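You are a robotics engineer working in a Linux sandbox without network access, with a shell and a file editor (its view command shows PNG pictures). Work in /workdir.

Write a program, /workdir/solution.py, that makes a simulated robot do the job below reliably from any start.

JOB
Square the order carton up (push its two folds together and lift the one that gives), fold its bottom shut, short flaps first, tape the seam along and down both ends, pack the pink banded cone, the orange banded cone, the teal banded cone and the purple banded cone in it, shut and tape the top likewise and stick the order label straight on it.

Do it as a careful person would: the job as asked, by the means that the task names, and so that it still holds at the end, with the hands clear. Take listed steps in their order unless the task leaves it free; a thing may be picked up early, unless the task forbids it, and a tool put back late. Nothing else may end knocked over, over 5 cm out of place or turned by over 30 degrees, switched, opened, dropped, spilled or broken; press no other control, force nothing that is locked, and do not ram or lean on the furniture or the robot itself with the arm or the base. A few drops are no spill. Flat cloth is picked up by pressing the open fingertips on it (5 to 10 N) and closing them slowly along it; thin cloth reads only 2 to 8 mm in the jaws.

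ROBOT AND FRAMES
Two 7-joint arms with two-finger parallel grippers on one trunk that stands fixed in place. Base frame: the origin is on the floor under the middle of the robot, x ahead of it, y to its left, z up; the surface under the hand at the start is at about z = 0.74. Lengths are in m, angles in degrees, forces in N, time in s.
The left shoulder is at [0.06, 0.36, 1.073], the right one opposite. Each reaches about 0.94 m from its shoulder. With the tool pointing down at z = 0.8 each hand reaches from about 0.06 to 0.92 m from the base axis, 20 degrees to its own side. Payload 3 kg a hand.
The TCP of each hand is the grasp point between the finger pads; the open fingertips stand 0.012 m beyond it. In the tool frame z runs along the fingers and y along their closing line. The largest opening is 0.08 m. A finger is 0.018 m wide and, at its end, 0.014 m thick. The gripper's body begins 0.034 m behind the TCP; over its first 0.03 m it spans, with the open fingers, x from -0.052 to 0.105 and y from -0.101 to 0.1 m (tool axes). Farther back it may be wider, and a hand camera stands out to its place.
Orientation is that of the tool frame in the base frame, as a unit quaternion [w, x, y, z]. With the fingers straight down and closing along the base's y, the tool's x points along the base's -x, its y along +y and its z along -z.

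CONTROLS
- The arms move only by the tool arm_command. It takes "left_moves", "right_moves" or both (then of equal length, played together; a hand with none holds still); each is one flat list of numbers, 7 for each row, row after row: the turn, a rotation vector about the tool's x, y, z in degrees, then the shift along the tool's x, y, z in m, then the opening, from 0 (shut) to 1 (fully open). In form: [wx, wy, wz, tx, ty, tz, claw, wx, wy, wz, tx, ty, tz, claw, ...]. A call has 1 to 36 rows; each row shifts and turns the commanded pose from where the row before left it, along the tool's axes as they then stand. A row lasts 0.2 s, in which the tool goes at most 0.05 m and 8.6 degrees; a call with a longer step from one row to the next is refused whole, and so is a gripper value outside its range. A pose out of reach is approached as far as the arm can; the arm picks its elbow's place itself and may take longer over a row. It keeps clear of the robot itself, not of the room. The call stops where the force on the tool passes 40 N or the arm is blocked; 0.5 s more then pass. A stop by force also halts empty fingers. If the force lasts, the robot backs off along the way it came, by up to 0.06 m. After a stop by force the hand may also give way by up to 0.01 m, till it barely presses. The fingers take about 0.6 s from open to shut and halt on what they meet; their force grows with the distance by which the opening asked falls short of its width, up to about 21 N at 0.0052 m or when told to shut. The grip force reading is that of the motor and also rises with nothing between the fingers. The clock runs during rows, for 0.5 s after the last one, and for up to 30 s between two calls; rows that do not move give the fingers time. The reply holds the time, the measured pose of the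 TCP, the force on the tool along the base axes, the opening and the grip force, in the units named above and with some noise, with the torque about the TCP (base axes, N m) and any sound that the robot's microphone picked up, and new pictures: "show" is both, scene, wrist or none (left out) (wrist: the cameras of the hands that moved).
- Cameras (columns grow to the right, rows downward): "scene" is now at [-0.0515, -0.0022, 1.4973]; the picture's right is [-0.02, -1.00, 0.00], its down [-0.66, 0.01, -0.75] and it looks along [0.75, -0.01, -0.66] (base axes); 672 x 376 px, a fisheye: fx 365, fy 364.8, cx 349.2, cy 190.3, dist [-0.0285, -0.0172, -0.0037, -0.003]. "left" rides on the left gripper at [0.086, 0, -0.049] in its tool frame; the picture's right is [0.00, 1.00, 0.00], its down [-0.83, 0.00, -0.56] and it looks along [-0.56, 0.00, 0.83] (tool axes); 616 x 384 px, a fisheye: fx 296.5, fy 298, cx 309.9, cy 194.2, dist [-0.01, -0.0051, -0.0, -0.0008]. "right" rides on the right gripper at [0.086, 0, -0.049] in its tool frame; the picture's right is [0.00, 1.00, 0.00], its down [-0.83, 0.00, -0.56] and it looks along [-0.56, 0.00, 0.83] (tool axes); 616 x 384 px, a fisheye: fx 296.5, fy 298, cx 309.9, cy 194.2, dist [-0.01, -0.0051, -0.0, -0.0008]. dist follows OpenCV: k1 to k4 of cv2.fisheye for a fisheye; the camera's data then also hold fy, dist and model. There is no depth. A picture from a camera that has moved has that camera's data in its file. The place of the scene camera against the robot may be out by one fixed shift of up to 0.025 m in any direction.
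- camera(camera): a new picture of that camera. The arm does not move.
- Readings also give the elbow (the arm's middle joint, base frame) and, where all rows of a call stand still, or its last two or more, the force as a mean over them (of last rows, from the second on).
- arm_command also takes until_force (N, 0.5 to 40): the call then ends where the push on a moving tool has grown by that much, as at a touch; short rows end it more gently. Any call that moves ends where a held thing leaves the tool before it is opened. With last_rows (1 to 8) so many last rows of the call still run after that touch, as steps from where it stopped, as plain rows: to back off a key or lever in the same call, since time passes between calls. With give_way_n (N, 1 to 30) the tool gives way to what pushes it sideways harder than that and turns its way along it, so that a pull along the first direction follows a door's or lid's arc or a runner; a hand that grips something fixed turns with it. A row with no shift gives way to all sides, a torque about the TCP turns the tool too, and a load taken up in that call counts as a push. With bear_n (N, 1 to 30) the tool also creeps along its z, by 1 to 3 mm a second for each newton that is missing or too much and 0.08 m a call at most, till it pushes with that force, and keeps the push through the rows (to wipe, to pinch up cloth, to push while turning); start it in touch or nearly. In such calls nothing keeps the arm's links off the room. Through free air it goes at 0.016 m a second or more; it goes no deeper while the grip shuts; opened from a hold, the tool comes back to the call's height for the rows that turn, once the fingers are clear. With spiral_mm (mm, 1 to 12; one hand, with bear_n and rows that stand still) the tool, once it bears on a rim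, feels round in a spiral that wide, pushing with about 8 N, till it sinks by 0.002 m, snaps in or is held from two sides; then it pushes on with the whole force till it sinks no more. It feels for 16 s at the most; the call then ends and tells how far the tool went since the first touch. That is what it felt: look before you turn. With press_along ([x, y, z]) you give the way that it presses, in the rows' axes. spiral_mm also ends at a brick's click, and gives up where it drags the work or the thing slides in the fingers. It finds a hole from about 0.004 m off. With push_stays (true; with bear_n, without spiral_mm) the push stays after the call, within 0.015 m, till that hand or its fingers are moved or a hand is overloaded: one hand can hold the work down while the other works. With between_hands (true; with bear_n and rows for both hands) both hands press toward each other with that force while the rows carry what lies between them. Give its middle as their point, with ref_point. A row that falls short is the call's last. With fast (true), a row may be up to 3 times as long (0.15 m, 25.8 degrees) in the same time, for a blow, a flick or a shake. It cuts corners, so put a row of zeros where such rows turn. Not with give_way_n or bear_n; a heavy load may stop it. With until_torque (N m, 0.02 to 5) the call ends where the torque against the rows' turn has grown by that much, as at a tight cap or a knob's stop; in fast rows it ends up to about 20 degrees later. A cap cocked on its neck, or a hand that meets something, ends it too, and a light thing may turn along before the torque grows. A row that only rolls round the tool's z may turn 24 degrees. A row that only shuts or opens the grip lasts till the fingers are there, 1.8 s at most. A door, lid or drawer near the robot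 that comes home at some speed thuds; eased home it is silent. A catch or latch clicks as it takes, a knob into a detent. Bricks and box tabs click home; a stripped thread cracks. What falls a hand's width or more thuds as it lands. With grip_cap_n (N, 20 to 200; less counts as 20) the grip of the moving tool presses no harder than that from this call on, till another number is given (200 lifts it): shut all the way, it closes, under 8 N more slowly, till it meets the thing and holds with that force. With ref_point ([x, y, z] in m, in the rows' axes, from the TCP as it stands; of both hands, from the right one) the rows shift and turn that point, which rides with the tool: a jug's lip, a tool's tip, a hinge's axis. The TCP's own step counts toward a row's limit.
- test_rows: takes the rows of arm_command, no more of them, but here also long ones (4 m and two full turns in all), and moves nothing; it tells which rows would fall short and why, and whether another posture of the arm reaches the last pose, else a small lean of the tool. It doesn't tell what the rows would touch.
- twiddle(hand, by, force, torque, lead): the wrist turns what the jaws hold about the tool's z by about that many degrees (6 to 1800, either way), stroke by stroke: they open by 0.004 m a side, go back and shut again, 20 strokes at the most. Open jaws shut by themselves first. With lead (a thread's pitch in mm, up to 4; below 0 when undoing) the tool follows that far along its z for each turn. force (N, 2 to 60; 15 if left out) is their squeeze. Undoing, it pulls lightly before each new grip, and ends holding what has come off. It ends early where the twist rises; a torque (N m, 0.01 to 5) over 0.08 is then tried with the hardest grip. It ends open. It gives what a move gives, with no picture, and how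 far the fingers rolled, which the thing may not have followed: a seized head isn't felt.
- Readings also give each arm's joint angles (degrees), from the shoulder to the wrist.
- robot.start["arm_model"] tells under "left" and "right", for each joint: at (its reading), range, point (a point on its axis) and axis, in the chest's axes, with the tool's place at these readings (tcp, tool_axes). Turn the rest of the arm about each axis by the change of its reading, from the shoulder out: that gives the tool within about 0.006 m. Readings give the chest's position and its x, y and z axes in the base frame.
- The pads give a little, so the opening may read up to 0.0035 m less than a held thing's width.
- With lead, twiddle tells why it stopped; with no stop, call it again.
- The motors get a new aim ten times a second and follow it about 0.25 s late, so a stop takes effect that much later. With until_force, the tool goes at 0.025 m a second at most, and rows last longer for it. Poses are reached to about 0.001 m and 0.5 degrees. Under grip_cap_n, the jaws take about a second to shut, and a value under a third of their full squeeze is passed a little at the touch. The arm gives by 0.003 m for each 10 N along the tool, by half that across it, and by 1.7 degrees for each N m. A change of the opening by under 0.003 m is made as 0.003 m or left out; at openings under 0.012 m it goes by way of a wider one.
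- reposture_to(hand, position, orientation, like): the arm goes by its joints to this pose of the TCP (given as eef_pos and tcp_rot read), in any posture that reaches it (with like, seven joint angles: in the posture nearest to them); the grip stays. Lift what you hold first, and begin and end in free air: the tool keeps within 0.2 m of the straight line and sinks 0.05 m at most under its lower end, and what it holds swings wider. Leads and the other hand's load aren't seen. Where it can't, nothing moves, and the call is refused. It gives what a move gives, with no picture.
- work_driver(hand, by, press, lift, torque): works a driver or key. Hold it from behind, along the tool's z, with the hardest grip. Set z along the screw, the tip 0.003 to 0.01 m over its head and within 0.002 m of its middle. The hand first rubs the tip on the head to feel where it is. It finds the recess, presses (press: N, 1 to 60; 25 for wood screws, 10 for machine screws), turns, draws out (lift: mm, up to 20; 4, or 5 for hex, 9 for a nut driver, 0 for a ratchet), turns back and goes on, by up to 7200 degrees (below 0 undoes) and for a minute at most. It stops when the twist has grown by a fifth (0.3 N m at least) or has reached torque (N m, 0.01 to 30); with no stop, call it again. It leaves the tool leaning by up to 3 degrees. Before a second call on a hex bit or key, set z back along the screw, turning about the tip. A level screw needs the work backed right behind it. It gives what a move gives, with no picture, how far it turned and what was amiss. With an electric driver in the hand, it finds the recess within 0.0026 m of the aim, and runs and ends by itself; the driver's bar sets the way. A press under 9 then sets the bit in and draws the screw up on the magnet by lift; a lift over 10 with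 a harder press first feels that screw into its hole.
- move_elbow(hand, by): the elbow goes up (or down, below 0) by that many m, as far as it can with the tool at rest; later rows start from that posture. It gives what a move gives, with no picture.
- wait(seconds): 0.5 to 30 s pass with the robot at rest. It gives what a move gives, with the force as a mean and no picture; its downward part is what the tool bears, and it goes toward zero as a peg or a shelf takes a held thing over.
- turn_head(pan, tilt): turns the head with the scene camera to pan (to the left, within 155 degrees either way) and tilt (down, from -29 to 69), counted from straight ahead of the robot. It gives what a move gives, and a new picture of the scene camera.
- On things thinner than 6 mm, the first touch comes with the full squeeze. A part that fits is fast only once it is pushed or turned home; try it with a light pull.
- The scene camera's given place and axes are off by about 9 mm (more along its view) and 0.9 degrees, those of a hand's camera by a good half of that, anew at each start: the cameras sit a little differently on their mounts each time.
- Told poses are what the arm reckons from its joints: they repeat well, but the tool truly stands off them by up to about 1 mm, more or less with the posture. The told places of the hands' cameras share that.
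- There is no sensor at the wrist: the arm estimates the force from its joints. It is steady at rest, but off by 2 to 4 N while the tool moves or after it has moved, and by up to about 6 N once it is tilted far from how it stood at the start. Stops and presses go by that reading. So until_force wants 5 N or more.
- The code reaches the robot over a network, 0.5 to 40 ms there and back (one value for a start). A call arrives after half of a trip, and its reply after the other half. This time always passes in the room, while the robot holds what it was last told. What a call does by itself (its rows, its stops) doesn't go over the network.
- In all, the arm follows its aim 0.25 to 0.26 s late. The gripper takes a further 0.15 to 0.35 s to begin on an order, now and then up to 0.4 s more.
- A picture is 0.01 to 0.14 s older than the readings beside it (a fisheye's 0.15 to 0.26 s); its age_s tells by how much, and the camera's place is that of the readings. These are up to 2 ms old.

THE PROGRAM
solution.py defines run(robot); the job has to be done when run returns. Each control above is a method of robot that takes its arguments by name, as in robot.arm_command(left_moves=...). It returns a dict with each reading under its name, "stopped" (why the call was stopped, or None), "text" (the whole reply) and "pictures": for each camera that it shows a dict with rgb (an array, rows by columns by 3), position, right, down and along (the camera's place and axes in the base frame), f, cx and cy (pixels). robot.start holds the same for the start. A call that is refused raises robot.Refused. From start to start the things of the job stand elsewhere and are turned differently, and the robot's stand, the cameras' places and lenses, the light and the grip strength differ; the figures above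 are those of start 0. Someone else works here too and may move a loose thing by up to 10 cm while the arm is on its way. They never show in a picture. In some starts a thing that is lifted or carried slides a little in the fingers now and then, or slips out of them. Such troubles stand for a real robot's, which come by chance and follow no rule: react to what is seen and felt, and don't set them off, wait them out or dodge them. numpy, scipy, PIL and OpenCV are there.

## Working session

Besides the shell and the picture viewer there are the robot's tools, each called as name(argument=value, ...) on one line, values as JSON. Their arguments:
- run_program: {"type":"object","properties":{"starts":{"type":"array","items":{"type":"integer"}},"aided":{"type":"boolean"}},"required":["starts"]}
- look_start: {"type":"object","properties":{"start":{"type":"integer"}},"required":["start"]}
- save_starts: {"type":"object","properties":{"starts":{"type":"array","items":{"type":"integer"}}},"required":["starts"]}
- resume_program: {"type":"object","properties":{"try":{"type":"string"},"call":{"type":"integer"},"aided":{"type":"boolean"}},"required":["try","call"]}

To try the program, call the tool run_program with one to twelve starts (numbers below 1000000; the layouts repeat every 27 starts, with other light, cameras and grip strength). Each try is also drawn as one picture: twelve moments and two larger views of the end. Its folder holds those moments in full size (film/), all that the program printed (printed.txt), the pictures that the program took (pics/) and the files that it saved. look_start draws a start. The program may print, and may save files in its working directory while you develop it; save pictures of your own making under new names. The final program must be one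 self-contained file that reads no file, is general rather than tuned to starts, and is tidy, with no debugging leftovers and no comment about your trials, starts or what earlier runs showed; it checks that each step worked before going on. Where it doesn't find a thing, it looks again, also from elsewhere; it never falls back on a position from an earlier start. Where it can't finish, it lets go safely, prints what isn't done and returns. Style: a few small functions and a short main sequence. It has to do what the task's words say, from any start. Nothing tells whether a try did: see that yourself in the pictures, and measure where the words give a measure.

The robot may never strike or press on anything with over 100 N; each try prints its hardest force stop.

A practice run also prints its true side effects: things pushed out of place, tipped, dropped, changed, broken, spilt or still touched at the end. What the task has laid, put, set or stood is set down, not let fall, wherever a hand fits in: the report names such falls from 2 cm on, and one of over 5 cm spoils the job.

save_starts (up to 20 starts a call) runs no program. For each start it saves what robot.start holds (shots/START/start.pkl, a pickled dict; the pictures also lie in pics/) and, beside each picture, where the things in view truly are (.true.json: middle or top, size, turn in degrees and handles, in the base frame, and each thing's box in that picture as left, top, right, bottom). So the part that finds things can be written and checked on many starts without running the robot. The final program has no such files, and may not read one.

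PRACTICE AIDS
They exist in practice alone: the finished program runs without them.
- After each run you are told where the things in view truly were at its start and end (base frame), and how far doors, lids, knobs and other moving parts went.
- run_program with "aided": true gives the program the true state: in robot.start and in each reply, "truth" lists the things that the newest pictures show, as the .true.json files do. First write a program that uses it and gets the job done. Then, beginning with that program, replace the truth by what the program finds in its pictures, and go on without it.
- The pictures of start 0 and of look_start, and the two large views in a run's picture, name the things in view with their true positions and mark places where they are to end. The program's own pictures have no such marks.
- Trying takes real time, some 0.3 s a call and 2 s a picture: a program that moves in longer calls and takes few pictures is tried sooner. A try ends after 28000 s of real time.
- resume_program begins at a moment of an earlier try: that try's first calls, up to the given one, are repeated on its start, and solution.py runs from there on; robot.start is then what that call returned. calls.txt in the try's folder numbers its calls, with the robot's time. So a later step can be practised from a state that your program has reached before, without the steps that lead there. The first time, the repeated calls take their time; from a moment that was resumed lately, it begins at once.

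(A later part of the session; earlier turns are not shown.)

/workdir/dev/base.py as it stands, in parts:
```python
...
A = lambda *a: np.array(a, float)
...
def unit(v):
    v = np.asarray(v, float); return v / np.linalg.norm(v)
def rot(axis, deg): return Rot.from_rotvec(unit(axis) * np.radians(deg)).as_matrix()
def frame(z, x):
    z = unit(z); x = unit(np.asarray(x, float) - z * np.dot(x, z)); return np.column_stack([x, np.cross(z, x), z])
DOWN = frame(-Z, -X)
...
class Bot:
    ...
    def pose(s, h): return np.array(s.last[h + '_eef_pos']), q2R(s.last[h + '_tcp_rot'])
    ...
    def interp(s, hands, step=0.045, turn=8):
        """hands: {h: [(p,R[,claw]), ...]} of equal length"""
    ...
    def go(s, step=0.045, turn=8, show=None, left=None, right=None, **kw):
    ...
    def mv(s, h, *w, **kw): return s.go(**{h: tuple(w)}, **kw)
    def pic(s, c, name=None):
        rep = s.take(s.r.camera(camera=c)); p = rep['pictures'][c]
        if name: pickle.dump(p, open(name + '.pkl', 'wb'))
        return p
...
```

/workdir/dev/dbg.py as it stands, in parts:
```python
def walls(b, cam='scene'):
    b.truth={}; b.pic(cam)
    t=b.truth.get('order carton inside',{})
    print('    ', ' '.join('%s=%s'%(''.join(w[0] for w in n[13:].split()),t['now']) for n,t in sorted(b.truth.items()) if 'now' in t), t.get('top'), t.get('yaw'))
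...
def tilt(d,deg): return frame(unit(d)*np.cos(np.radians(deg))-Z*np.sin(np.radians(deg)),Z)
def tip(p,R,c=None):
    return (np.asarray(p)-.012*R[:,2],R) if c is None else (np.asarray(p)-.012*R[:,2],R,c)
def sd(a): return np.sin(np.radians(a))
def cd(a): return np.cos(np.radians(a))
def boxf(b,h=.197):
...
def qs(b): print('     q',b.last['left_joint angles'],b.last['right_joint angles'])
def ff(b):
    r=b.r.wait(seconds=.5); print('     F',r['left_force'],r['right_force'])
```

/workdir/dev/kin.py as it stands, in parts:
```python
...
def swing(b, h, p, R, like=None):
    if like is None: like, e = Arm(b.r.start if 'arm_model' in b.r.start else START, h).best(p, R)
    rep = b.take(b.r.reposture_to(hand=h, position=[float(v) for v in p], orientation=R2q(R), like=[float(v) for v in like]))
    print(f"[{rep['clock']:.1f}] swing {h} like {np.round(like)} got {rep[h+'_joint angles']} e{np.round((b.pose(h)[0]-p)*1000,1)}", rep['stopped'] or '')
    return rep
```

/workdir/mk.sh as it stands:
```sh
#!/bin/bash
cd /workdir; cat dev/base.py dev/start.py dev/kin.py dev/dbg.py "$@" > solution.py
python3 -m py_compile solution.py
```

View /workdir/v/a.png

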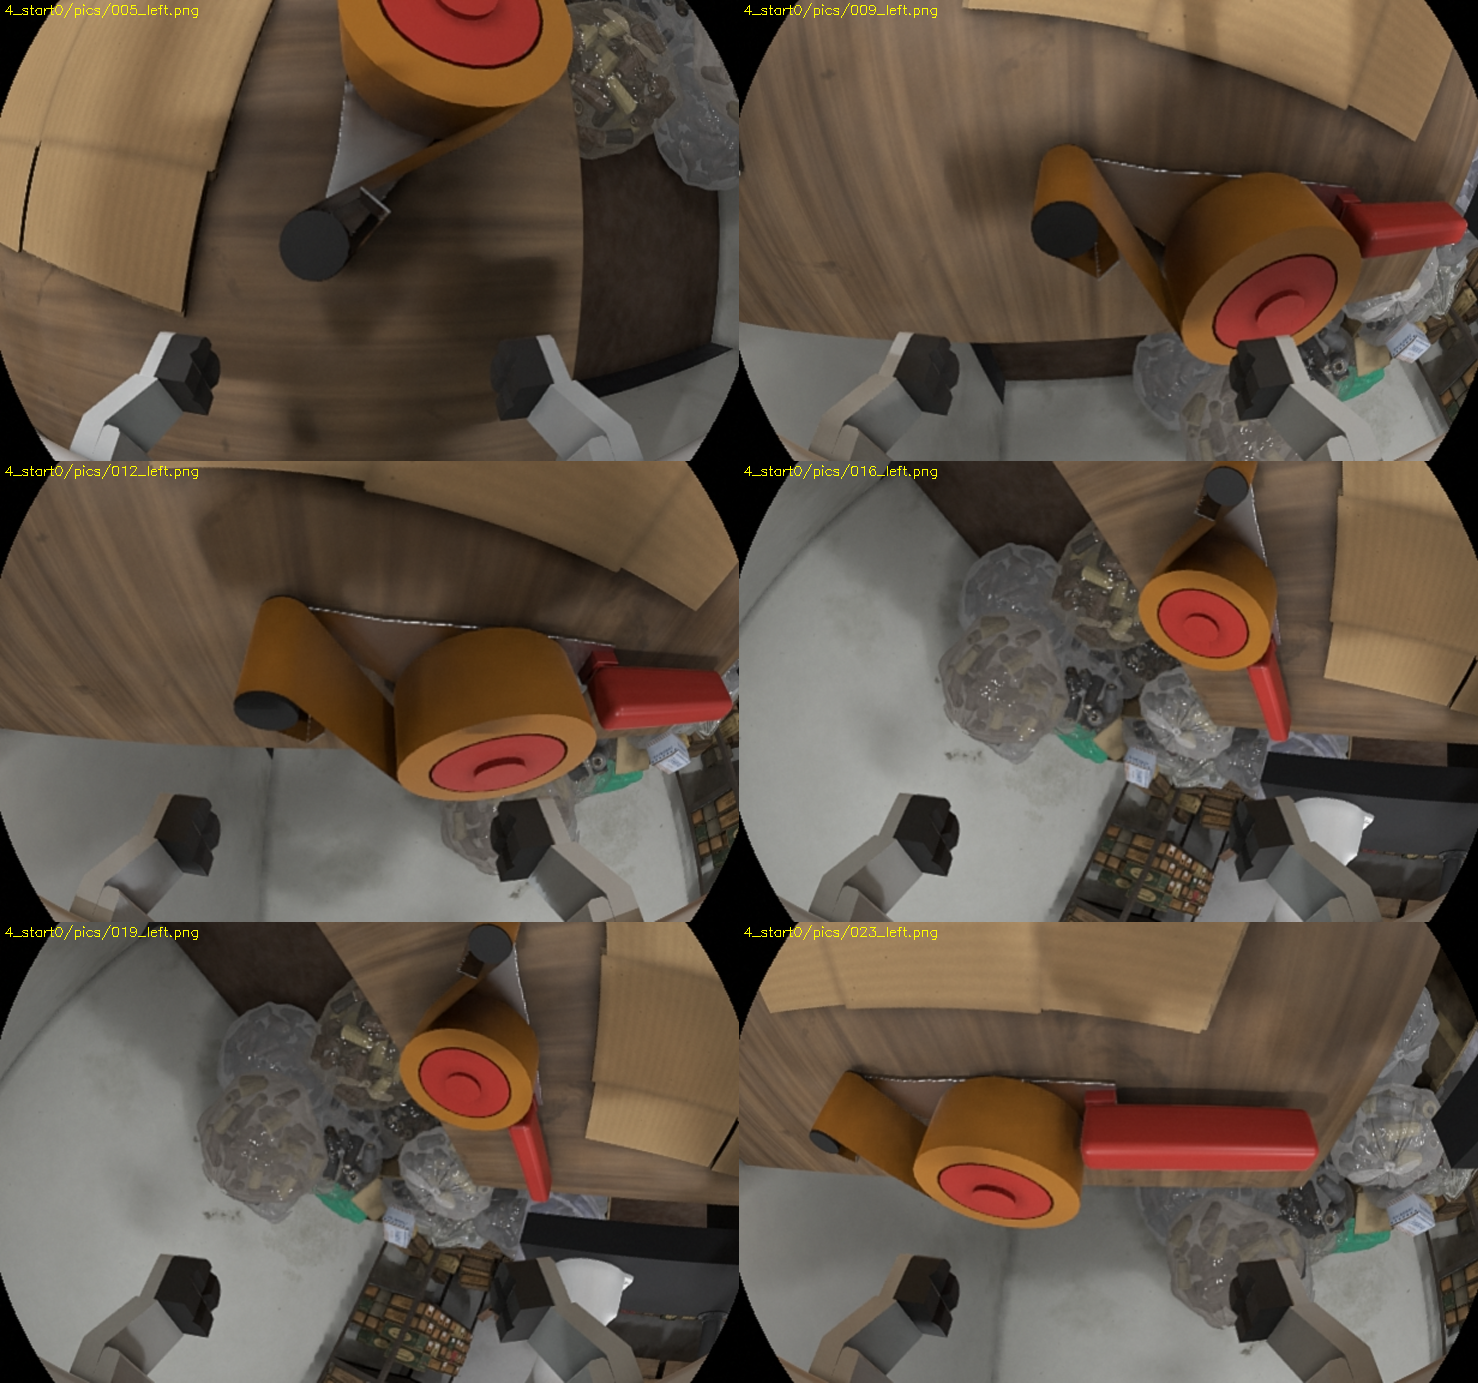

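View /workdir/v/b.png

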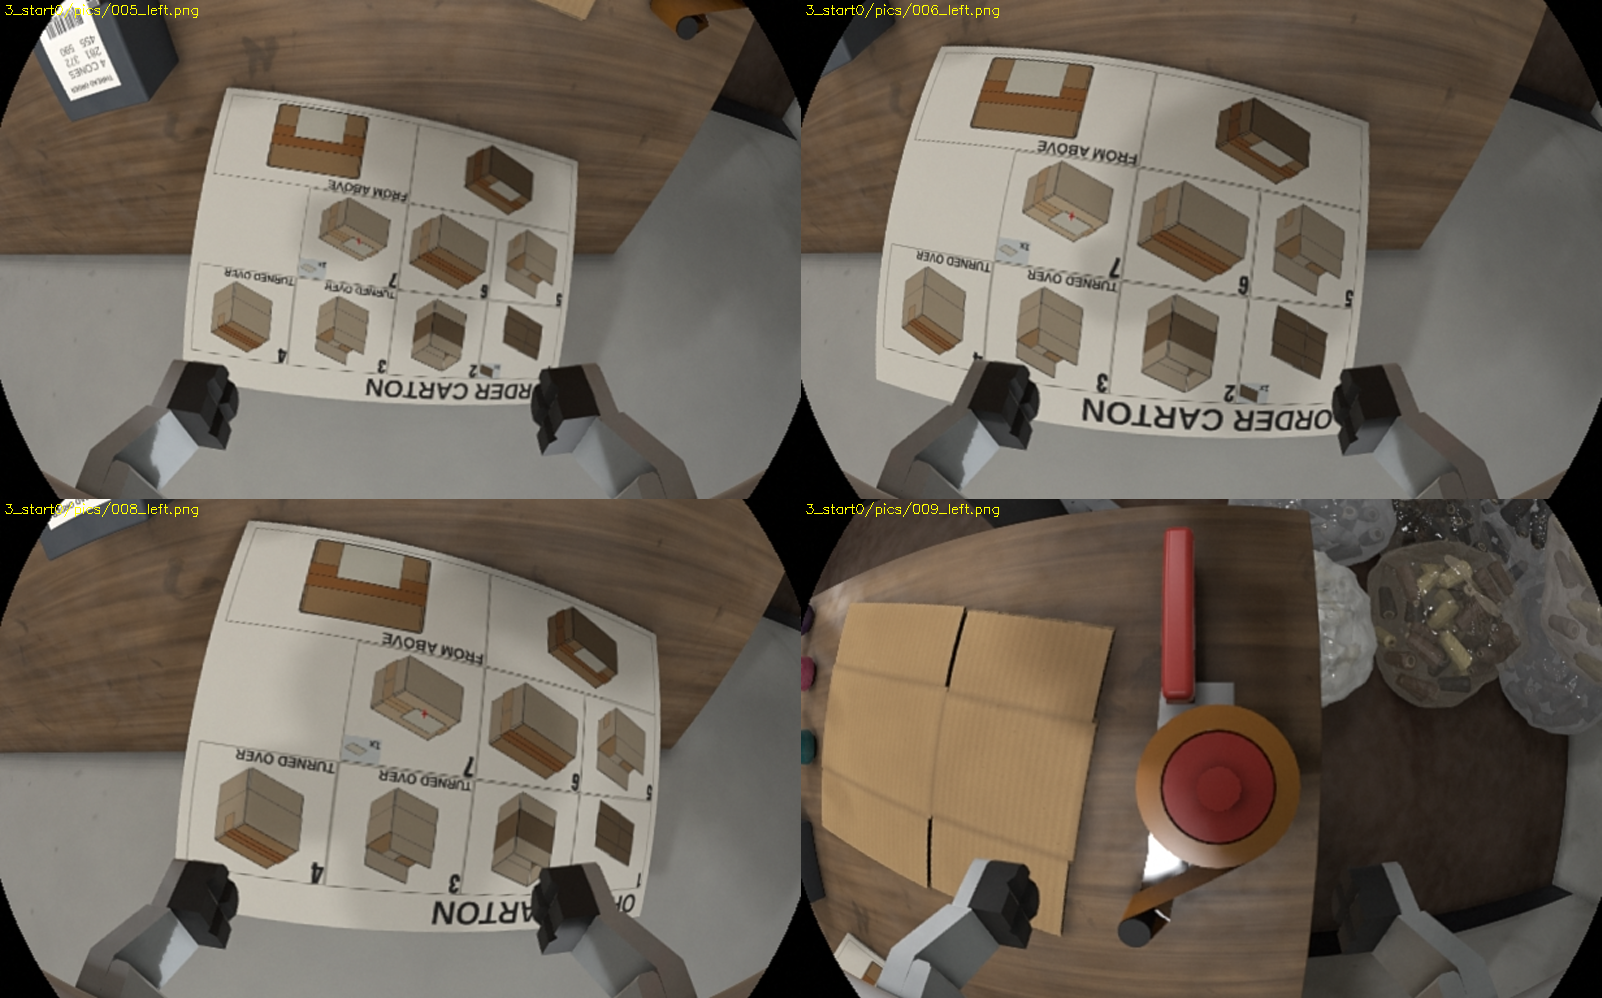

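```bash
cd /workdir && pip list 2>/dev/null | head -30; nproc; cat > dev/e10.py <<'EOF'
def run(robot):
    b = Bot(robot)
    m=A(.552,.055,.905); e0=unit(A(.0238,-1,0)); m2=A(.61,.05,.905)
    def at(t,az,back=0,o=.008,m=m):
        e=rot(Z,az)@e0
        d=np.sqrt(.21**2+.15**2+2*.21*.15*cd(t))/2+.002-o/2/np.tan(np.radians(t/2))+.012+back
        return dict(left=(m-e*d,tilt(e,12),o/.08),right=(m+e*d,tilt(-e,12),o/.08))
    b.go(**at(125,0),step=.01)
    b.go(**at(125,-12,m=(m+m2)/2),step=.02,turn=4); b.go(**at(125,-24,m=m2),step=.02,turn=4); qs(b); walls(b)
    b.go(**at(138,-24,m=m2),step=.005); ff(b); walls(b)
    b.go(**at(80,-24,.01,m=m2),step=.01); walls(b)
    e=rot(Z,-24)@e0
    b.go(left=(m2-e*.2+Z*.2,),right=(m2+e*.2+Z*.2,))
    c,s,t=boxf(b)
    RL=rot(t,8)@frame(-Z*cd(20)-t*sd(20),-t); RR=rot(t,-8)@frame(-Z*cd(20)+t*sd(20),t)
    def at(a,r=.058,dz=0,o=0):
        v=s*(.105-r*sd(a)+(.002+o)*cd(a))+Z*(-.004+r*cd(a)+.002*sd(a)+dz)
        yl=RL[:,1]*np.sign(RL[:,1]@s); yr=RR[:,1]*np.sign(RR[:,1]@-s)
        return tip(c+v+yl*.054,RL,1),tip(c+v*A(-1,-1,1)+yr*.054,RR,1)
    def both(P,**k): b.go(left=[p[0] for p in P],right=[p[1] for p in P],**k)
    l,r=at(0,dz=.06,o=.015); swing(b,'left',*l[:2]); swing(b,'right',*r[:2])
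    both([at(0,dz=.06,o=.015)]); both([at(0,o=.015)],show='both'); qs(b); ff(b)
    for aa in ((0,15,30),(45,60),(75,90),(105,),(115,),(125,)):
        both([at(a,.058-.012*min(1,a/60)) for a in aa],step=.02); ff(b); walls(b)
    both([at(90,.05,.1,.03)],step=.02); ff(b); boxf(b)
EOF
./mk.sh dev/e10.py
```

```text
2
```

resume_program(try="016", call=95, aided=true)

```text
refused: try: one of 009_start16, 010_start16, 011_start16, 012_start16, 013_start16, 014_start16, 015_start16, 016_start16, 017_start16, 018_start16, 019_start16, 020_start16
```

resume_program(try="016_start16", call=95, aided=true)

```text
start 16: the program ran to its end; ended at 137 s after 37 calls; force stops 0; side effects: none; picture: runs/021_start16/film.png
truly, at the start (base frame, m): pink banded cone middle [0.682, -0.276, 0.787], turned -107.0 degrees; order carton inside top [0.6, 0.175, 0.818], turned -90.0 degrees; orange banded cone middle [0.563, -0.308, 0.787], turned 139.0 degrees; teal banded cone middle [0.482, -0.264, 0.787], turned 120.0 degrees; purple banded cone middle [0.495, -0.177, 0.787], turned -10.0 degrees; order label middle [0.765, -0.175, 0.815], turned -90.0 degrees; order carton left wall middle [0.655, 0.205, 0.748], turned to 2.0 degrees (shut 90.0, open 0.0); order carton left bottom flap middle [0.56, 0.205, 0.748], turned to 0.0 degrees (shut 90.0, open 0.0); order carton front bottom flap middle [0.556, 0.175, 0.742], turned to 0.0 degrees (shut 90.0, open 0.0); order carton back wall middle [0.655, 0.025, 0.751], turned to 178.0 degrees (shut 90.0, open 0.0); order carton back bottom flap middle [0.556, 0.025, 0.751], turned to 0.0 degrees (shut 90.0, open 0.0); order carton left top flap middle [0.75, 0.205, 0.748], turned to 0.0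 degrees (shut 90.0, open 0.0); order carton front top flap middle [0.754, 0.175, 0.742], turned to 0.0 degrees (shut 90.0, open 0.0); order carton right wall middle [0.655, -0.005, 0.744], turned to 2.0 degrees (shut 90.0, open 0.0); order carton right bottom flap middle [0.56, -0.005, 0.744], turned to -0.0 degrees (shut 90.0, open 0.0); order carton back top flap middle [0.754, 0.025, 0.751], turned to 0.0 degrees (shut 90.0, open 0.0)
truly, at the end (base frame, m): order carton middle [0.567, 0.116, 0.876], turned -148.0 degrees; pink banded cone middle [0.682, -0.276, 0.787], turned -107.0 degrees; order carton inside top [0.608, 0.051, 0.931], turned -148.0 degrees; orange banded cone middle [0.563, -0.308, 0.787], turned 139.0 degrees; teal banded cone middle [0.482, -0.264, 0.787], turned 120.0 degrees; purple banded cone middle [0.495, -0.177, 0.787], turned -10.0 degrees; order label middle [0.765, -0.175, 0.815], turned -90.0 degrees; order carton right bottom flap middle [0.548, 0.012, 0.941], turned to 78.0 degrees (shut 90.0, open 0.0); order carton left bottom flap middle [0.665, 0.088, 0.942], turned to 76.9 degrees (shut 90.0, open 0.0); order carton back bottom flap middle [0.647, -0.018, 0.975], turned to -3.2 degrees (shut 90.0, open 0.0); order carton front bottom flap middle [0.566, 0.116, 0.975], turned to -1.4 degrees (shut 90.0, open 0.0); order carton right wall middle [0.516, -0.007, 0.876], turned to 88.5 degrees (shut 90.0, open 0.0); order carton left wall middle [0.697, 0.107, 0.876], turned to 88.5 degrees (shut 90.0, open 0.0); order carton back wall middle [0.646, -0.016, 0.876], turned to 91.5 degrees (shut 90.0, open 0.0); order carton right top flap middle [0.516, -0.007, 0.782], turned to 0.9 degrees (shut 90.0, open 0.0); order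 carton left top flap middle [0.697, 0.107, 0.782], turned to -1.0 degrees (shut 90.0, open 0.0)
truly, parts that move: order carton left wall turns from 90 (shut) to 0 (open) degrees: 2 at the start, 2 to 135.1 on the way, 88.5 at the end; order carton left bottom flap turns from 90 (shut) to 0 (open) degrees: 0 at the start, 0 to 139.7 on the way, 76.9 at the end; order carton front bottom flap turns from 90 (shut) to 0 (open) degrees: 0 at the start, -2 to 0.1 on the way, -1.4 at the end; order carton back wall turns from 90 (shut) to 0 (open) degrees: 178 at the start, 45 to 178 on the way, 91.5 at the end; order carton back bottom flap turns from 90 (shut) to 0 (open) degrees: 0 at the start, -3.2 to 0 on the way, -3.2 at the end; order carton left top flap turns from 90 (shut) to 0 (open) degrees: 0 at the start, -1.1 to 0 on the way, -1 at the end; order carton front top flap turns from 90 (shut) to 0 (open) degrees: 0 at the start, 0 to 0.3 on the way, 0.2 at the end; order carton right wall turns from 90 (shut) to 0 (open) degrees: 2 at the start, 2 to 135 on the way, 88.5 at the end
2.   1.3  0.2] o0.08 g0.1  
     q [33.8, 34.3, -26.3, 87.1, 40.8, 58.9, 115.3] [32.6, -3.7, 1.4, 137.7, 30.2, 41.4, 67.9]
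     F [1.7, -1.2, 1.1] [-2.0, 1.3, -0.1]
[123.1] l p[0.7209 0.1265 0.9863] e[0.7 0.7 3.6] a0.3 F[ 4.3 -0.6  6.8] o0.0794 g0.0  
[123.1] r p[ 0.4952 -0.0259  0.9854] e[ 0.4 -0.1  2.7] a0.7 F[-6.2  1.3  5.8] o0.0796 g0.1  
     F [4.8, -0.8, 6.7] [-5.6, 1.2, 5.5]
     bbf=-0.5 bw=86.3 fbf=0.1 ftf=0.2 lbf=29.2 ltf=-1.1 lw=93.7 rbf=30.2 rtf=1.0 rw=93.7 None None
[125.0] l p[0.7063 0.1166 0.9611] e[-1.6 -1.5 -0.3] a0.4 F[ 0.9 -2.3  8.4] o0.08 g1.3  
[125.0] r p[ 0.5081 -0.0177  0.9631] e[1.  0.4 1.7] a0.5 F[-2.8  1.3  7.1] o0.08 g0.0  
     F [1.7, -2.3, 8.0] [-2.5, 1.9, 7.2]
     bbf=-2.4 btf=0.2 bw=86.3 fbf=-2.0 lbf=64.4 ltf=-1.1 lw=93.7 rbf=61.5 rtf=1.0 rw=93.7 None None
[127.0] l p[0.7026 0.1157 0.9383] e[ 0.8  1.4 -0.4] a0.3 F[2.5 0.6 6.9] o0.0796 g0.1  
[127.0] r p[ 0.5135 -0.0151  0.9371] e[ 0.3 -0.8 -1.6] a0.4 F[0.3 2.5 5.8] o0.08 g0.1  
     F [2.6, 0.5, 6.6] [0.3, 1.7, 5.7]
     bbf=-3.2 bw=87.7 fbf=-1.4 lbf=99.6 ltf=-1.0 lw=92.3 rbf=101.6 rtf=1.0 rw=92.3 [0.606, 0.049, 0.931] -147.0
[128.8] l p[0.7022 0.1149 0.9269] e[-0.5  0.1  0.2] a0.3 F[-0.2  1.1  7.5] o0.0798 g0.0  
[128.8] r p[ 0.512  -0.0159  0.9263] e[-0.3 -1.1 -0.4] a0.4 F[-3.3 -0.8  3.3] o0.08 g0.1  
     F [0.4, 0.7, 7.1] [-3.8, -0.6, 3.1]
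     bbf=-3.2 bw=87.7 fbf=-1.4 lbf=117.2 ltf=-1.0 lw=92.3 rbf=119.9 rtf=1.0 rw=92.3 [0.606, 0.049, 0.931] -147.0
[130.6] l p[0.7044 0.1156 0.9172] e[-0.3 -0.5 -1.8] a0.2 F[ 0.1 -1.   4.5] o0.08 g0.6  
[130.6] r p[ 0.5106 -0.0158  0.9192] e[0.3 0.3 0.2] a0.3 F[-2.2  1.4  4. ] o0.08 g0.1  
     F [0.4, -0.5, 4.3] [-2.1, 2.1, 3.9]
     bbf=-3.2 bw=87.8 fbf=-1.4 lbf=130.8 ltf=-1.0 lw=92.2 rbf=130.4 rtf=1.0 rw=92.2 [0.606, 0.049, 0.931] -147.0
[132.4] l p[0.708  0.1177 0.9124] e[ 0.1 -0.4  0.5] a0.2 F[-0.9 -1.3  5.2] o0.08 g1.5  
[132.4] r p[ 0.5067 -0.0177  0.9117] e[-0.4  0.4 -0.2] a0.3 F[-1.1  1.5  4.5] o0.08 g0.1  
     F [-0.8, -1.4, 4.9] [-1.4, 1.6, 4.6]
     bbf=-3.2 bw=87.8 fbf=-1.4 lbf=139.7 ltf=-1.0 lw=92.2 rbf=142.1 rtf=1.0 rw=92.2 [0.606, 0.049, 0.931] -147.0
[135.6] l p[0.6985 0.1131 1.037 ] e[ 0.1  1.  -1.7] a0.3 F[ 0.8 -0.3 -0.3] o0.0796 g0.1  
[135.6] r p[ 0.5155 -0.012   1.0363] e[-1.1  0.1 -2.4] a0.5 F[-2.1 -0.9 -2.5] o0.08 g0.1  
     F [1.1, -0.3, -0.5] [-2.4, -0.9, -2.5]
     bbf=-3.2 bw=91.5 fbf=-1.4 lbf=76.9 ltf=-1.0 lw=88.5 rbf=78.0 rtf=0.9 rw=88.5 [0.608, 0.051, 0.931] -148.0
     box [0.6065 0.05   0.937 ] 32.2
```

```bash
cd /workdir && tail -5 runs/021_start16/calls.txt | cut -c1-150; cat > dev/e11.py <<'EOF'
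def run(robot):
    b = Bot(robot)
    c,s,t=boxf(b)
    RL=frame(-Z*sd(63)-t*cd(63),t); RR=frame(-Z*sd(63)+t*cd(63),-t)
    def at(a,r=.055,dz=0,o=0):
        v=t*(.075-r*sd(a)+(.009+o)*cd(a))+Z*(r*cd(a)+(.006+o)*sd(a)+dz)
        return tip(c+v,RL,1),tip(c+v*A(-1,-1,1),RR,1)
    def both(P,**k): b.go(left=[p[0] for p in P],right=[p[1] for p in P],**k)
    b.go(left=(b.pose('left')[0]+t*.12+Z*.05,),right=(b.pose('right')[0]-t*.12+Z*.05,))
    l,r=at(0,dz=.08,o=.02); swing(b,'left',*l[:2]); swing(b,'right',*r[:2])
    both([at(0,o=.015)],show='both'); qs(b); ff(b)
    for aa in ((0,15),(25,),(35,),(45,60),(75,90)):
        both([at(a,.055-.015*a/90) for a in aa],step=.02); ff(b); walls(b)
    both([at(60,.04,.1,.03)],step=.02); ff(b); boxf(b)
EOF
./mk.sh dev/e11.py
```

```text
128 133.4 s wait
129 133.4 s camera
130 135.6 s arm_command
131 136.6 s wait
132 136.6 s camera
```

resume_program(try="021_start16", call=132, aided=true)

```text
start 16: the program ran to its end; ended at 162 s after 24 calls; force stops 3, the hardest at 58 N; side effects: none; picture: runs/022_start16/film.png
truly, at the start (base frame, m): pink banded cone middle [0.682, -0.276, 0.787], turned -107.0 degrees; order carton inside top [0.6, 0.175, 0.818], turned -90.0 degrees; orange banded cone middle [0.563, -0.308, 0.787], turned 139.0 degrees; teal banded cone middle [0.482, -0.264, 0.787], turned 120.0 degrees; purple banded cone middle [0.495, -0.177, 0.787], turned -10.0 degrees; order label middle [0.765, -0.175, 0.815], turned -90.0 degrees; order carton left wall middle [0.655, 0.205, 0.748], turned to 2.0 degrees (shut 90.0, open 0.0); order carton left bottom flap middle [0.56, 0.205, 0.748], turned to 0.0 degrees (shut 90.0, open 0.0); order carton front bottom flap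 middle [0.556, 0.175, 0.742], turned to 0.0 degrees (shut 90.0, open 0.0); order carton back wall middle [0.655, 0.025, 0.751], turned to 178.0 degrees (shut 90.0, open 0.0); order carton back bottom flap middle [0.556, 0.025, 0.751], turned to 0.0 degrees (shut 90.0, open 0.0); order carton left top flap middle [0.75, 0.205, 0.748], turned to 0.0 degrees (shut 90.0, open 0.0); order carton front top flap middle [0.754, 0.175, 0.742], turned to 0.0 degrees (shut 90.0, open 0.0); order carton right wall middle [0.655, -0.005, 0.744], turned to 2.0 degrees (shut 90.0, open 0.0); order carton right bottom flap middle [0.56, -0.005, 0.744], turned to -0.0 degrees (shut 90.0, open 0.0); order carton back top flap middle [0.754, 0.025, 0.751], turned to 0.0 degrees (shut 90.0, open 0.0)
truly, at the end (base frame, m): order carton middle [0.575, 0.106, 0.876], turned -149.0 degrees; pink banded cone middle [0.682, -0.276, 0.787], turned -107.0 degrees; order carton inside top [0.614, 0.04, 0.931], turned -149.0 degrees; orange banded cone middle [0.563, -0.308, 0.787], turned 139.0 degrees; teal banded cone middle [0.482, -0.264, 0.787], turned 120.0 degrees; purple banded cone middle [0.495, -0.177, 0.787], turned -10.0 degrees; order label middle [0.765, -0.175, 0.815], turned -90.0 degrees; order carton front bottom flap middle [0.575, 0.105, 0.975], turned to 0.8 degrees (shut 90.0, open 0.0); order carton back bottom flap middle [0.652, -0.025, 0.975], turned to 2.4 degrees (shut 90.0, open 0.0); order carton left bottom flap middle [0.673, 0.076, 0.942], turned to 76.8 degrees (shut 90.0, open 0.0); order carton right bottom flap middle [0.554, 0.003, 0.941], turned to 78.0 degrees (shut 90.0, open 0.0); order carton back wall middle [0.653, -0.026, 0.876], turned to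 90.7 degrees (shut 90.0, open 0.0); order carton right wall middle [0.522, -0.016, 0.876], turned to 89.3 degrees (shut 90.0, open 0.0); order carton left wall middle [0.705, 0.095, 0.876], turned to 89.3 degrees (shut 90.0, open 0.0); order carton back top flap middle [0.652, -0.025, 0.778], turned to 1.5 degrees (shut 90.0, open 0.0); order carton front top flap middle [0.575, 0.105, 0.778], turned to 1.3 degrees (shut 90.0, open 0.0)
truly, parts that move: order carton left wall turns from 90 (shut) to 0 (open) degrees: 2 at the start, 2 to 135.1 on the way, 89.3 at the end; order carton left bottom flap turns from 90 (shut) to 0 (open) degrees: 0 at the start, 0 to 139.7 on the way, 76.8 at the end; order carton front bottom flap turns from 90 (shut) to 0 (open) degrees: 0 at the start, -2 to 14.5 on the way, 0.8 at the end; order carton back wall turns from 90 (shut) to 0 (open) degrees: 178 at the start, 45 to 178 on the way, 90.7 at the end; order carton back bottom flap turns from 90 (shut) to 0 (open) degrees: 0 at the start, -3.2 to 14.5 on the way, 2.4 at the end; order carton left top flap turns from 90 (shut) to 0 (open) degrees: 0 at the start, -1.1 to 0 on the way, -1 at the end; order carton front top flap turns from 90 (shut) to 0 (open) degrees: 0 at the start, -2 to 1.6 on the way, 1.3 at the end; order carton right wall turns from 90 (shut) to 0 (open) degrees: 2 at the start, 2 to 135 on the way, 89.3 at the end
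7.5, 1.8]
     bbf=12.8 btf=0.6 bw=90.0 fbf=13.1 ftf=0.1 lbf=77.5 lw=89.9 rbf=78.0 rw=89.9 [0.605, 0.049, 0.931] -148.0
[152.3] l p[0.5693 0.1144 0.9987] e[-1.4  7.6  2.4] a0.4 F[-16.1  27.2   8.9] o0.0796 g0.0  
[152.3] r p[ 0.6508 -0.0189  1.0013] e[  8.5 -12.1   5. ] a0.9 F[ 14.6 -27.6   7.1] o0.08 g0.0  
     F [-15.7, 26.6, 8.9] [14.4, -27.1, 7.3]
     bbf=14.5 btf=2.8 bw=90.1 fbf=14.5 ftf=-2.0 lbf=78.2 lw=89.9 rbf=78.4 rw=89.9 [0.607, 0.047, 0.931] -148.0
[154.2] l p[0.5703 0.1157 0.9972] e[-4.4 15.3  5.8] a0.7 F[-1.5  2.1  1.7] o0.0796 g0.0 stopped in row 2 (left hand): the force on the tool passed its limit at 47 N (the readings are from after the  
[154.2] r p[ 0.6523 -0.0204  1.001 ] e[ 14.  -20.    9.6] a1.0 F[-1.2 -2.3  0.1] o0.08 g0.1 stopped in row 2 (left hand): the force on the tool passed its limit at 47 N (the readings are from after the  
     F [-2.1, 3.0, 2.3] [1.1, -4.4, -0.1]
     bbf=13.3 btf=3.4 bw=90.1 fbf=13.3 ftf=0.4 lbf=78.0 lw=89.9 rbf=78.0 rw=89.9 [0.607, 0.045, 0.931] -148.0
[156.2] l p[0.5726 0.1136 0.992 ] e[-9.4 24.7 16.6] a0.7 F[0.1 1.6 0.6] o0.0796 g0.1 stopped in row 3 (left hand): the force on the tool passed its limit at 49 N (the readings are from after the  
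[156.2] r p[ 0.6559 -0.0261  0.9984] e[ 24.9 -37.2  23. ] a1.7 F[-1.9 -5.1  0.6] o0.08 g0.0 stopped in row 3 (left hand): the force on the tool passed its limit at 49 N (the readings are from after the  
     F [-1.1, 3.0, 1.1] [0.7, -4.8, -0.5]
     bbf=12.9 btf=1.8 bw=90.2 fbf=12.0 ftf=1.6 lbf=77.3 lw=89.8 rbf=78.1 rw=89.8 [0.61, 0.042, 0.931] -148.0
[158.3] l p[0.5748 0.1149 0.9817] e[-10.1  30.7  28. ] a1.2 F[-2.1  3.6  1.6] o0.0796 g0.1 stopped in row 3 (left hand): the force on the tool passed its limit at 58 N (the readings are from after the  
[158.3] r p[ 0.6584 -0.0301  0.9908] e[ 30.3 -45.9  37.1] a2.3 F[ 0.5 -4.4 -1.4] o0.08 g0.0 stopped in row 3 (left hand): the force on the tool passed its limit at 58 N (the readings are from after the  
     F [-2.2, 3.9, 2.2] [0.1, -4.5, -1.0]
     bbf=12.3 btf=2.9 bw=90.3 fbf=10.7 ftf=0.3 lbf=76.9 lw=89.7 rbf=78.1 rw=89.7 [0.613, 0.039, 0.931] -148.0
[161.2] l p[0.5714 0.1041 1.0997] e[-0.3 -1.2  0.8] a0.3 F[ 1.8 -0.5  0.4] o0.0796 g0.1  
[161.2] r p[ 0.6393 -0.0033  1.0983] e[-2.   2.  -0.6] a0.3 F[-3.2  0.7  0.1] o0.08 g0.1  
     F [1.9, -0.4, 0.3] [-2.9, 0.7, -0.1]
     bbf=2.4 btf=1.5 bw=90.7 fbf=0.8 ftf=1.3 lbf=76.8 lw=89.3 rbf=78.0 rw=89.3 [0.614, 0.04, 0.931] -149.0
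     box [0.6135 0.0395 0.937 ] 31.2
```

```bash
cd /workdir && grep -n "" runs/021_start16/calls.txt | sed -n 96,115p | cut -c1-80; cat >> dev/dbg.py <<'EOF'
def on_flap(hinge,out,a,r,R,gap=0,finger=0):
    d=Z*cd(a)-out*sd(a); n=out*cd(a)+Z*sd(a)
    p=hinge+r*d+n*(.002+gap+abs(n@R[:,0])*.009+abs(n@R[:,1])*.007)
    return p-.012*R[:,2]+finger*.047*R[:,1]*np.sign(R[:,1]@out),R,1
def both(b,P,**k): return b.go(left=[p[0] for p in P],right=[p[1] for p in P],**k)
EOF
cat > dev/e12.py <<'EOF'
def run(robot):
    b = Bot(robot)
    c,s,t=boxf(b)
    RL=rot(t,5)@frame(-Z,t*cd(20)+s*sd(20)); RR=rot(Z,180)@RL
    def at(a,r,gap=0,dz=0):
        return on_flap(c+s*.107+Z*(dz-.004),s,a,r,RL,gap,1),on_flap(c-s*.107+Z*(dz-.004),-s,a,r,RR,gap,1)
    l,r=at(0,.058,.015,.06); swing(b,'left',*l[:2]); swing(b,'right',*r[:2])
    both(b,[at(0,.058,.015,.06),at(0,.058,.015)]); qs(b); ff(b)
    rr=lambda a: np.interp(a,(0,90,170),(.058,.04,.033))
    for aa in ((0,15,30,45,60),(75,90),(105,120,135,150),(160,),(168,)):
        both(b,[at(a,rr(a)) for a in aa],step=.02); ff(b); walls(b)
    both(b,[at(a,rr(a)) for a in (150,120,90)]+[at(90,.04,.08)],step=.02); boxf(b)
    robot.wait(seconds=10); boxf(b)
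    for A_ in (175,):
        both(b,[at(a,rr(a)) for a in (80,105,120,135,150,165,A_)],step=.02); ff(b); walls(b)
        both(b,[at(a,rr(a)) for a in (150,120,90)]+[at(90,.04,.08)],step=.02); boxf(b)
EOF
./mk.sh dev/e12.py
```

```text
96:96 105.1 s arm_command
97:97 106.4 s arm_command
98:98 107.7 s arm_command
99:99 107.7 s camera
100:100 109.1 s arm_command
101:101 110.1 s wait
102:102 110.1 s camera
103:103 112.1 s arm_command
104:104 112.1 s camera
105:105 113.7 s arm_command
106:106 113.8 s camera
107:107 115.9 s reposture_to
108:108 118.6 s reposture_to
109:109 119.9 s arm_command
110:110 120.8 s arm_command
111:111 121.8 s wait
112:112 123.1 s arm_command
113:113 124.1 s wait
114:114 124.1 s camera
115:115 125.0 s arm_command
```

resume_program(try="021_start16", call=106, aided=true)

```text
start 16: the program ran to its end; ended at 152 s after 29 calls; force stops 0; side effects: none; picture: runs/023_start16/film.png
truly, at the start (base frame, m): pink banded cone middle [0.682, -0.276, 0.787], turned -107.0 degrees; order carton inside top [0.6, 0.175, 0.818], turned -90.0 degrees; orange banded cone middle [0.563, -0.308, 0.787], turned 139.0 degrees; teal banded cone middle [0.482, -0.264, 0.787], turned 120.0 degrees; purple banded cone middle [0.495, -0.177, 0.787], turned -10.0 degrees; order label middle [0.765, -0.175, 0.815], turned -90.0 degrees; order carton left wall middle [0.655, 0.205, 0.748], turned to 2.0 degrees (shut 90.0, open 0.0); order carton left bottom flap middle [0.56, 0.205, 0.748], turned to 0.0 degrees (shut 90.0, open 0.0); order carton front bottom flap middle [0.556, 0.175, 0.742], turned to 0.0 degrees (shut 90.0, open 0.0); order carton back wall middle [0.655, 0.025, 0.751], turned to 178.0 degrees (shut 90.0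, open 0.0); order carton back bottom flap middle [0.556, 0.025, 0.751], turned to 0.0 degrees (shut 90.0, open 0.0); order carton left top flap middle [0.75, 0.205, 0.748], turned to 0.0 degrees (shut 90.0, open 0.0); order carton front top flap middle [0.754, 0.175, 0.742], turned to 0.0 degrees (shut 90.0, open 0.0); order carton right wall middle [0.655, -0.005, 0.744], turned to 2.0 degrees (shut 90.0, open 0.0); order carton right bottom flap middle [0.56, -0.005, 0.744], turned to -0.0 degrees (shut 90.0, open 0.0); order carton back top flap middle [0.754, 0.025, 0.751], turned to 0.0 degrees (shut 90.0, open 0.0)
truly, at the end (base frame, m): order carton middle [0.572, 0.12, 0.876], turned -150.0 degrees; pink banded cone middle [0.682, -0.276, 0.787], turned -107.0 degrees; order carton inside top [0.61, 0.053, 0.931], turned -150.0 degrees; orange banded cone middle [0.563, -0.308, 0.787], turned 139.0 degrees; teal banded cone middle [0.482, -0.264, 0.787], turned 120.0 degrees; purple banded cone middle [0.495, -0.177, 0.787], turned -10.0 degrees; order label middle [0.765, -0.175, 0.815], turned -90.0 degrees; order carton right bottom flap middle [0.547, 0.015, 0.921], turned to 109.0 degrees (shut 90.0, open 0.0); order carton left bottom flap middle [0.668, 0.088, 0.921], turned to 108.8 degrees (shut 90.0, open 0.0); order carton front bottom flap middle [0.572, 0.12, 0.975], turned to 0.1 degrees (shut 90.0, open 0.0); order carton back bottom flap middle [0.643, -0.017, 0.975], turned to -0.5 degrees (shut 90.0, open 0.0); order carton right wall middle [0.515, -0.002, 0.876], turned to 87.3 degrees (shut 90.0, open 0.0); order carton left wall middle [0.7, 0.105, 0.876], turned to 87.3 degrees (shut 90.0, open 0.0); order carton back wall middle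 [0.643, -0.017, 0.876], turned to 92.7 degrees (shut 90.0, open 0.0); order carton right top flap middle [0.515, -0.002, 0.782], turned to 0.9 degrees (shut 90.0, open 0.0); order carton left top flap middle [0.7, 0.105, 0.782], turned to -1.0 degrees (shut 90.0, open 0.0)
truly, parts that move: order carton left wall turns from 90 (shut) to 0 (open) degrees: 2 at the start, 2 to 135.1 on the way, 87.3 at the end; order carton left bottom flap turns from 90 (shut) to 0 (open) degrees: 0 at the start, 0 to 172 on the way, 108.8 at the end; order carton front bottom flap turns from 90 (shut) to 0 (open) degrees: 0 at the start, 0 to 0.1 on the way, 0.1 at the end; order carton back wall turns from 90 (shut) to 0 (open) degrees: 178 at the start, 45 to 178 on the way, 92.7 at the end; order carton back bottom flap turns from 90 (shut) to 0 (open) degrees: 0 at the start, -0.5 to 0 on the way, -0.5 at the end; order carton left top flap turns from 90 (shut) to 0 (open) degrees: 0 at the start, -1.1 to 0 on the way, -1 at the end; order carton front top flap turns from 90 (shut) to 0 (open) degrees: 0 at the start, 0 to 0.3 on the way, 0.3 at the end; order carton right wall turns from 90 (shut) to 0 (open) degrees: 2 at the start, 2 to 135 on the way, 87.3 at the end
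5 ltf=-1.1 lw=89.0 rbf=56.5 rtf=1.0 rw=89.0 None None
[126.9] l p[0.71   0.0951 0.9444] e[-0.9 -1.   0.5] a0.4 F[-2.  -2.1  6.2] o0.08 g1.9  
[126.9] r p[0.5041 0.0043 0.9449] e[-0.   0.4  1. ] a0.2 F[1.8 1.9 4.9] o0.08 g0.0  
     F [-1.9, -2.5, 6.1] [2.0, 2.8, 5.1]
     bbf=-0.5 btf=0.3 bw=91.0 fbf=0.1 lbf=88.8 ltf=-1.1 lw=89.0 rbf=88.4 rtf=1.0 rw=89.0 None None
[129.3] l p[0.7224 0.103  0.9162] e[ 0.3 -0.2 -0.2] a0.2 F[-3.  -2.2  6.6] o0.08 g0.6  
[129.3] r p[ 0.4921 -0.0035  0.9156] e[-0.8 -0.3 -0.8] a0.2 F[0.9 1.4 4.7] o0.08 g0.0  
     F [-2.7, -2.5, 6.4] [1.0, 1.1, 4.6]
     bbf=-0.5 btf=0.2 bw=91.0 fbf=0.1 ftf=0.3 lbf=150.5 ltf=-1.0 lw=88.9 rbf=152.3 rtf=1.0 rw=89.0 None None
[131.1] l p[0.7258 0.1057 0.9119] e[-0.1  0.1 -1.2] a0.2 F[-2.4 -3.6  5.4] o0.08 g1.2  
[131.1] r p[ 0.4888 -0.0058  0.9129] e[-0.3 -0.2 -0.2] a0.3 F[1.9 1.8 3. ] o0.08 g0.1  
     F [-2.1, -3.8, 4.9] [1.8, 1.7, 3.3]
     bbf=-0.5 btf=0.2 bw=91.1 fbf=0.1 lbf=160.5 ltf=-1.0 lw=88.9 rbf=160.7 rtf=1.0 rw=88.9 [0.609, 0.052, 0.931] -147.0
[132.8] l p[0.7288 0.108  0.9109] e[-0.5  0.3 -0.2] a0.5 F[-2.6 -3.4  3.3] o0.08 g0.9  
[132.8] r p[ 0.4862 -0.0073  0.9105] e[ 0.5  0.4 -0.6] a0.4 F[1.8 1.5 2.6] o0.08 g0.1  
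     F [-2.4, -3.5, 3.1] [1.6, 1.0, 3.3]
     bbf=-0.5 bw=91.1 fbf=0.1 ftf=0.3 lbf=167.3 ltf=-1.0 lw=88.9 rbf=167.8 rtf=1.0 rw=88.9 [0.609, 0.052, 0.931] -147.0
[135.8] l p[0.7129 0.0977 1.022 ] e[ 2.   1.6 -1.9] a0.1 F[ 0.9 -0.6 -0.4] o0.0796 g0.1  
[135.8] r p[0.5036 0.0028 1.0218] e[-0.5 -1.1 -2.1] a0.7 F[-1.7  1.4  0.9] o0.08 g0.1  
     bbf=-0.5 bw=92.7 fbf=0.1 lbf=105.3 ltf=-1.0 lw=87.3 rbf=105.7 rtf=1.0 rw=87.3 [0.609, 0.052, 0.931] -148.0
     box [0.6065 0.05   0.937 ] 31.7
     bbf=-0.5 bw=92.7 fbf=0.1 lbf=105.3 ltf=-1.0 lw=87.3 rbf=105.7 rtf=1.0 rw=87.3 [0.609, 0.052, 0.931] -148.0
     box [0.6065 0.05   0.937 ] 31.7
[149.0] l p[0.7307 0.1078 0.9104] e[-1.8 -1.9  1.2] a0.3 F[-4.1 -4.8  3.5] o0.08 g1.5  
[149.0] r p[ 0.4837 -0.0097  0.9103] e[1.2 0.  1.1] a0.3 F[1.2 3.  2.6] o0.08 g0.0  
     F [-4.4, -4.8, 3.8] [1.2, 2.9, 2.7]
     bbf=-0.5 bw=92.7 fbf=0.1 ftf=0.2 lbf=172.0 ltf=-1.0 lw=87.3 rbf=170.1 rtf=0.9 rw=87.3 [0.609, 0.052, 0.931] -148.0
[151.9] l p[0.7122 0.0985 1.0229] e[ 1.3  2.4 -1. ] a0.3 F[0.2 0.3 0. ] o0.0796 g0.1  
[151.9] r p[0.5035 0.0034 1.0225] e[-0.6 -0.5 -1.4] a0.5 F[-0.7 -1.5 -0.2] o0.08 g0.0  
     bbf=-0.5 bw=92.7 fbf=0.1 lbf=108.8 ltf=-1.0 lw=87.3 rbf=109.0 rtf=0.9 rw=87.3 [0.61, 0.053, 0.931] -150.0
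     box [0.6075 0.0515 0.937 ] 30.0
```

```bash
cd /workdir && tail -1 runs/023_start16/calls.txt; cat >> dev/dbg.py <<'EOF'
ROLLER=A(-.182,-.033,0)
def gun_pose(roller,t,lean):
    R=rot(t,lean)@frame(-t,Z); return roller-R@ROLLER,R
def gs(b):
    r=b.r.wait(seconds=.5); print('     F',r['left_force'],'T',r['left_torque'],r['left_opening'],'R',r['right_force'])
EOF
cat > dev/e13.py <<'EOF'
def run(robot):
    b = Bot(robot)
    c,s,t=boxf(b)
    RL=frame(-Z*sd(63)-t*cd(63),t); RR=rot(Z,180)@RL
    def at(a,r,gap=0,dz=0):
        return on_flap(c+t*.077+Z*dz,t,a,r,RL,gap),on_flap(c-t*.077+Z*dz,-t,a,r,RR,gap)
    b.go(left=(b.pose('left')[0]+t*.12+Z*.05,),right=(b.pose('right')[0]-t*.12+Z*.05,))
    l,r=at(0,.058,.02,.08); swing(b,'left',*l[:2]); swing(b,'right',*r[:2])
    both(b,[at(0,.058,.015)])
    both(b,[at(a,.058-.016*a/90) for a in (0,15,30,45,60,75,90)],step=.02); ff(b); walls(b)
    both(b,[at(a,.042) for a in (75,60)]+[at(45,.04,.04,.08)],step=.02); c,s,t=boxf(b)
    b.go(left=(A(.55,.38,1.1),))
    RH=frame(-Z,s); h=c+s*.075
    swing(b,'right',h+Z*.1,RH); b.mv('right',h+Z*.055,RH,1); b.mv('right',h+Z*.005,RH,1,until_force=15); ff(b); walls(b)
    swing(b,'left',A(.5,.4,1.0),DOWN); b.pic('left'); g=b.truth['red tape gun']; print(g)
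    G=rot(Z,g['yaw']); p=np.array(g['centre'])+G@A(.1405-.182,-.0495+.033,0); p[2]=.77
    b.mv('left',p+Z*.06,G@DOWN,.8); b.mv('left',p,G@DOWN,.8); b.mv('left',None,None,0); b.mv('left',p+Z*.25,None); gs(b)
    q,R=gun_pose(c-s*.17-Z*.05,t,-20)
    swing(b,'left',q+t*.15+Z*.05,R); b.mv('left',q,R); gs(b); qs(b); b.pic('scene')
EOF
./mk.sh dev/e13.py
```

```text
135 152.0 s camera
```

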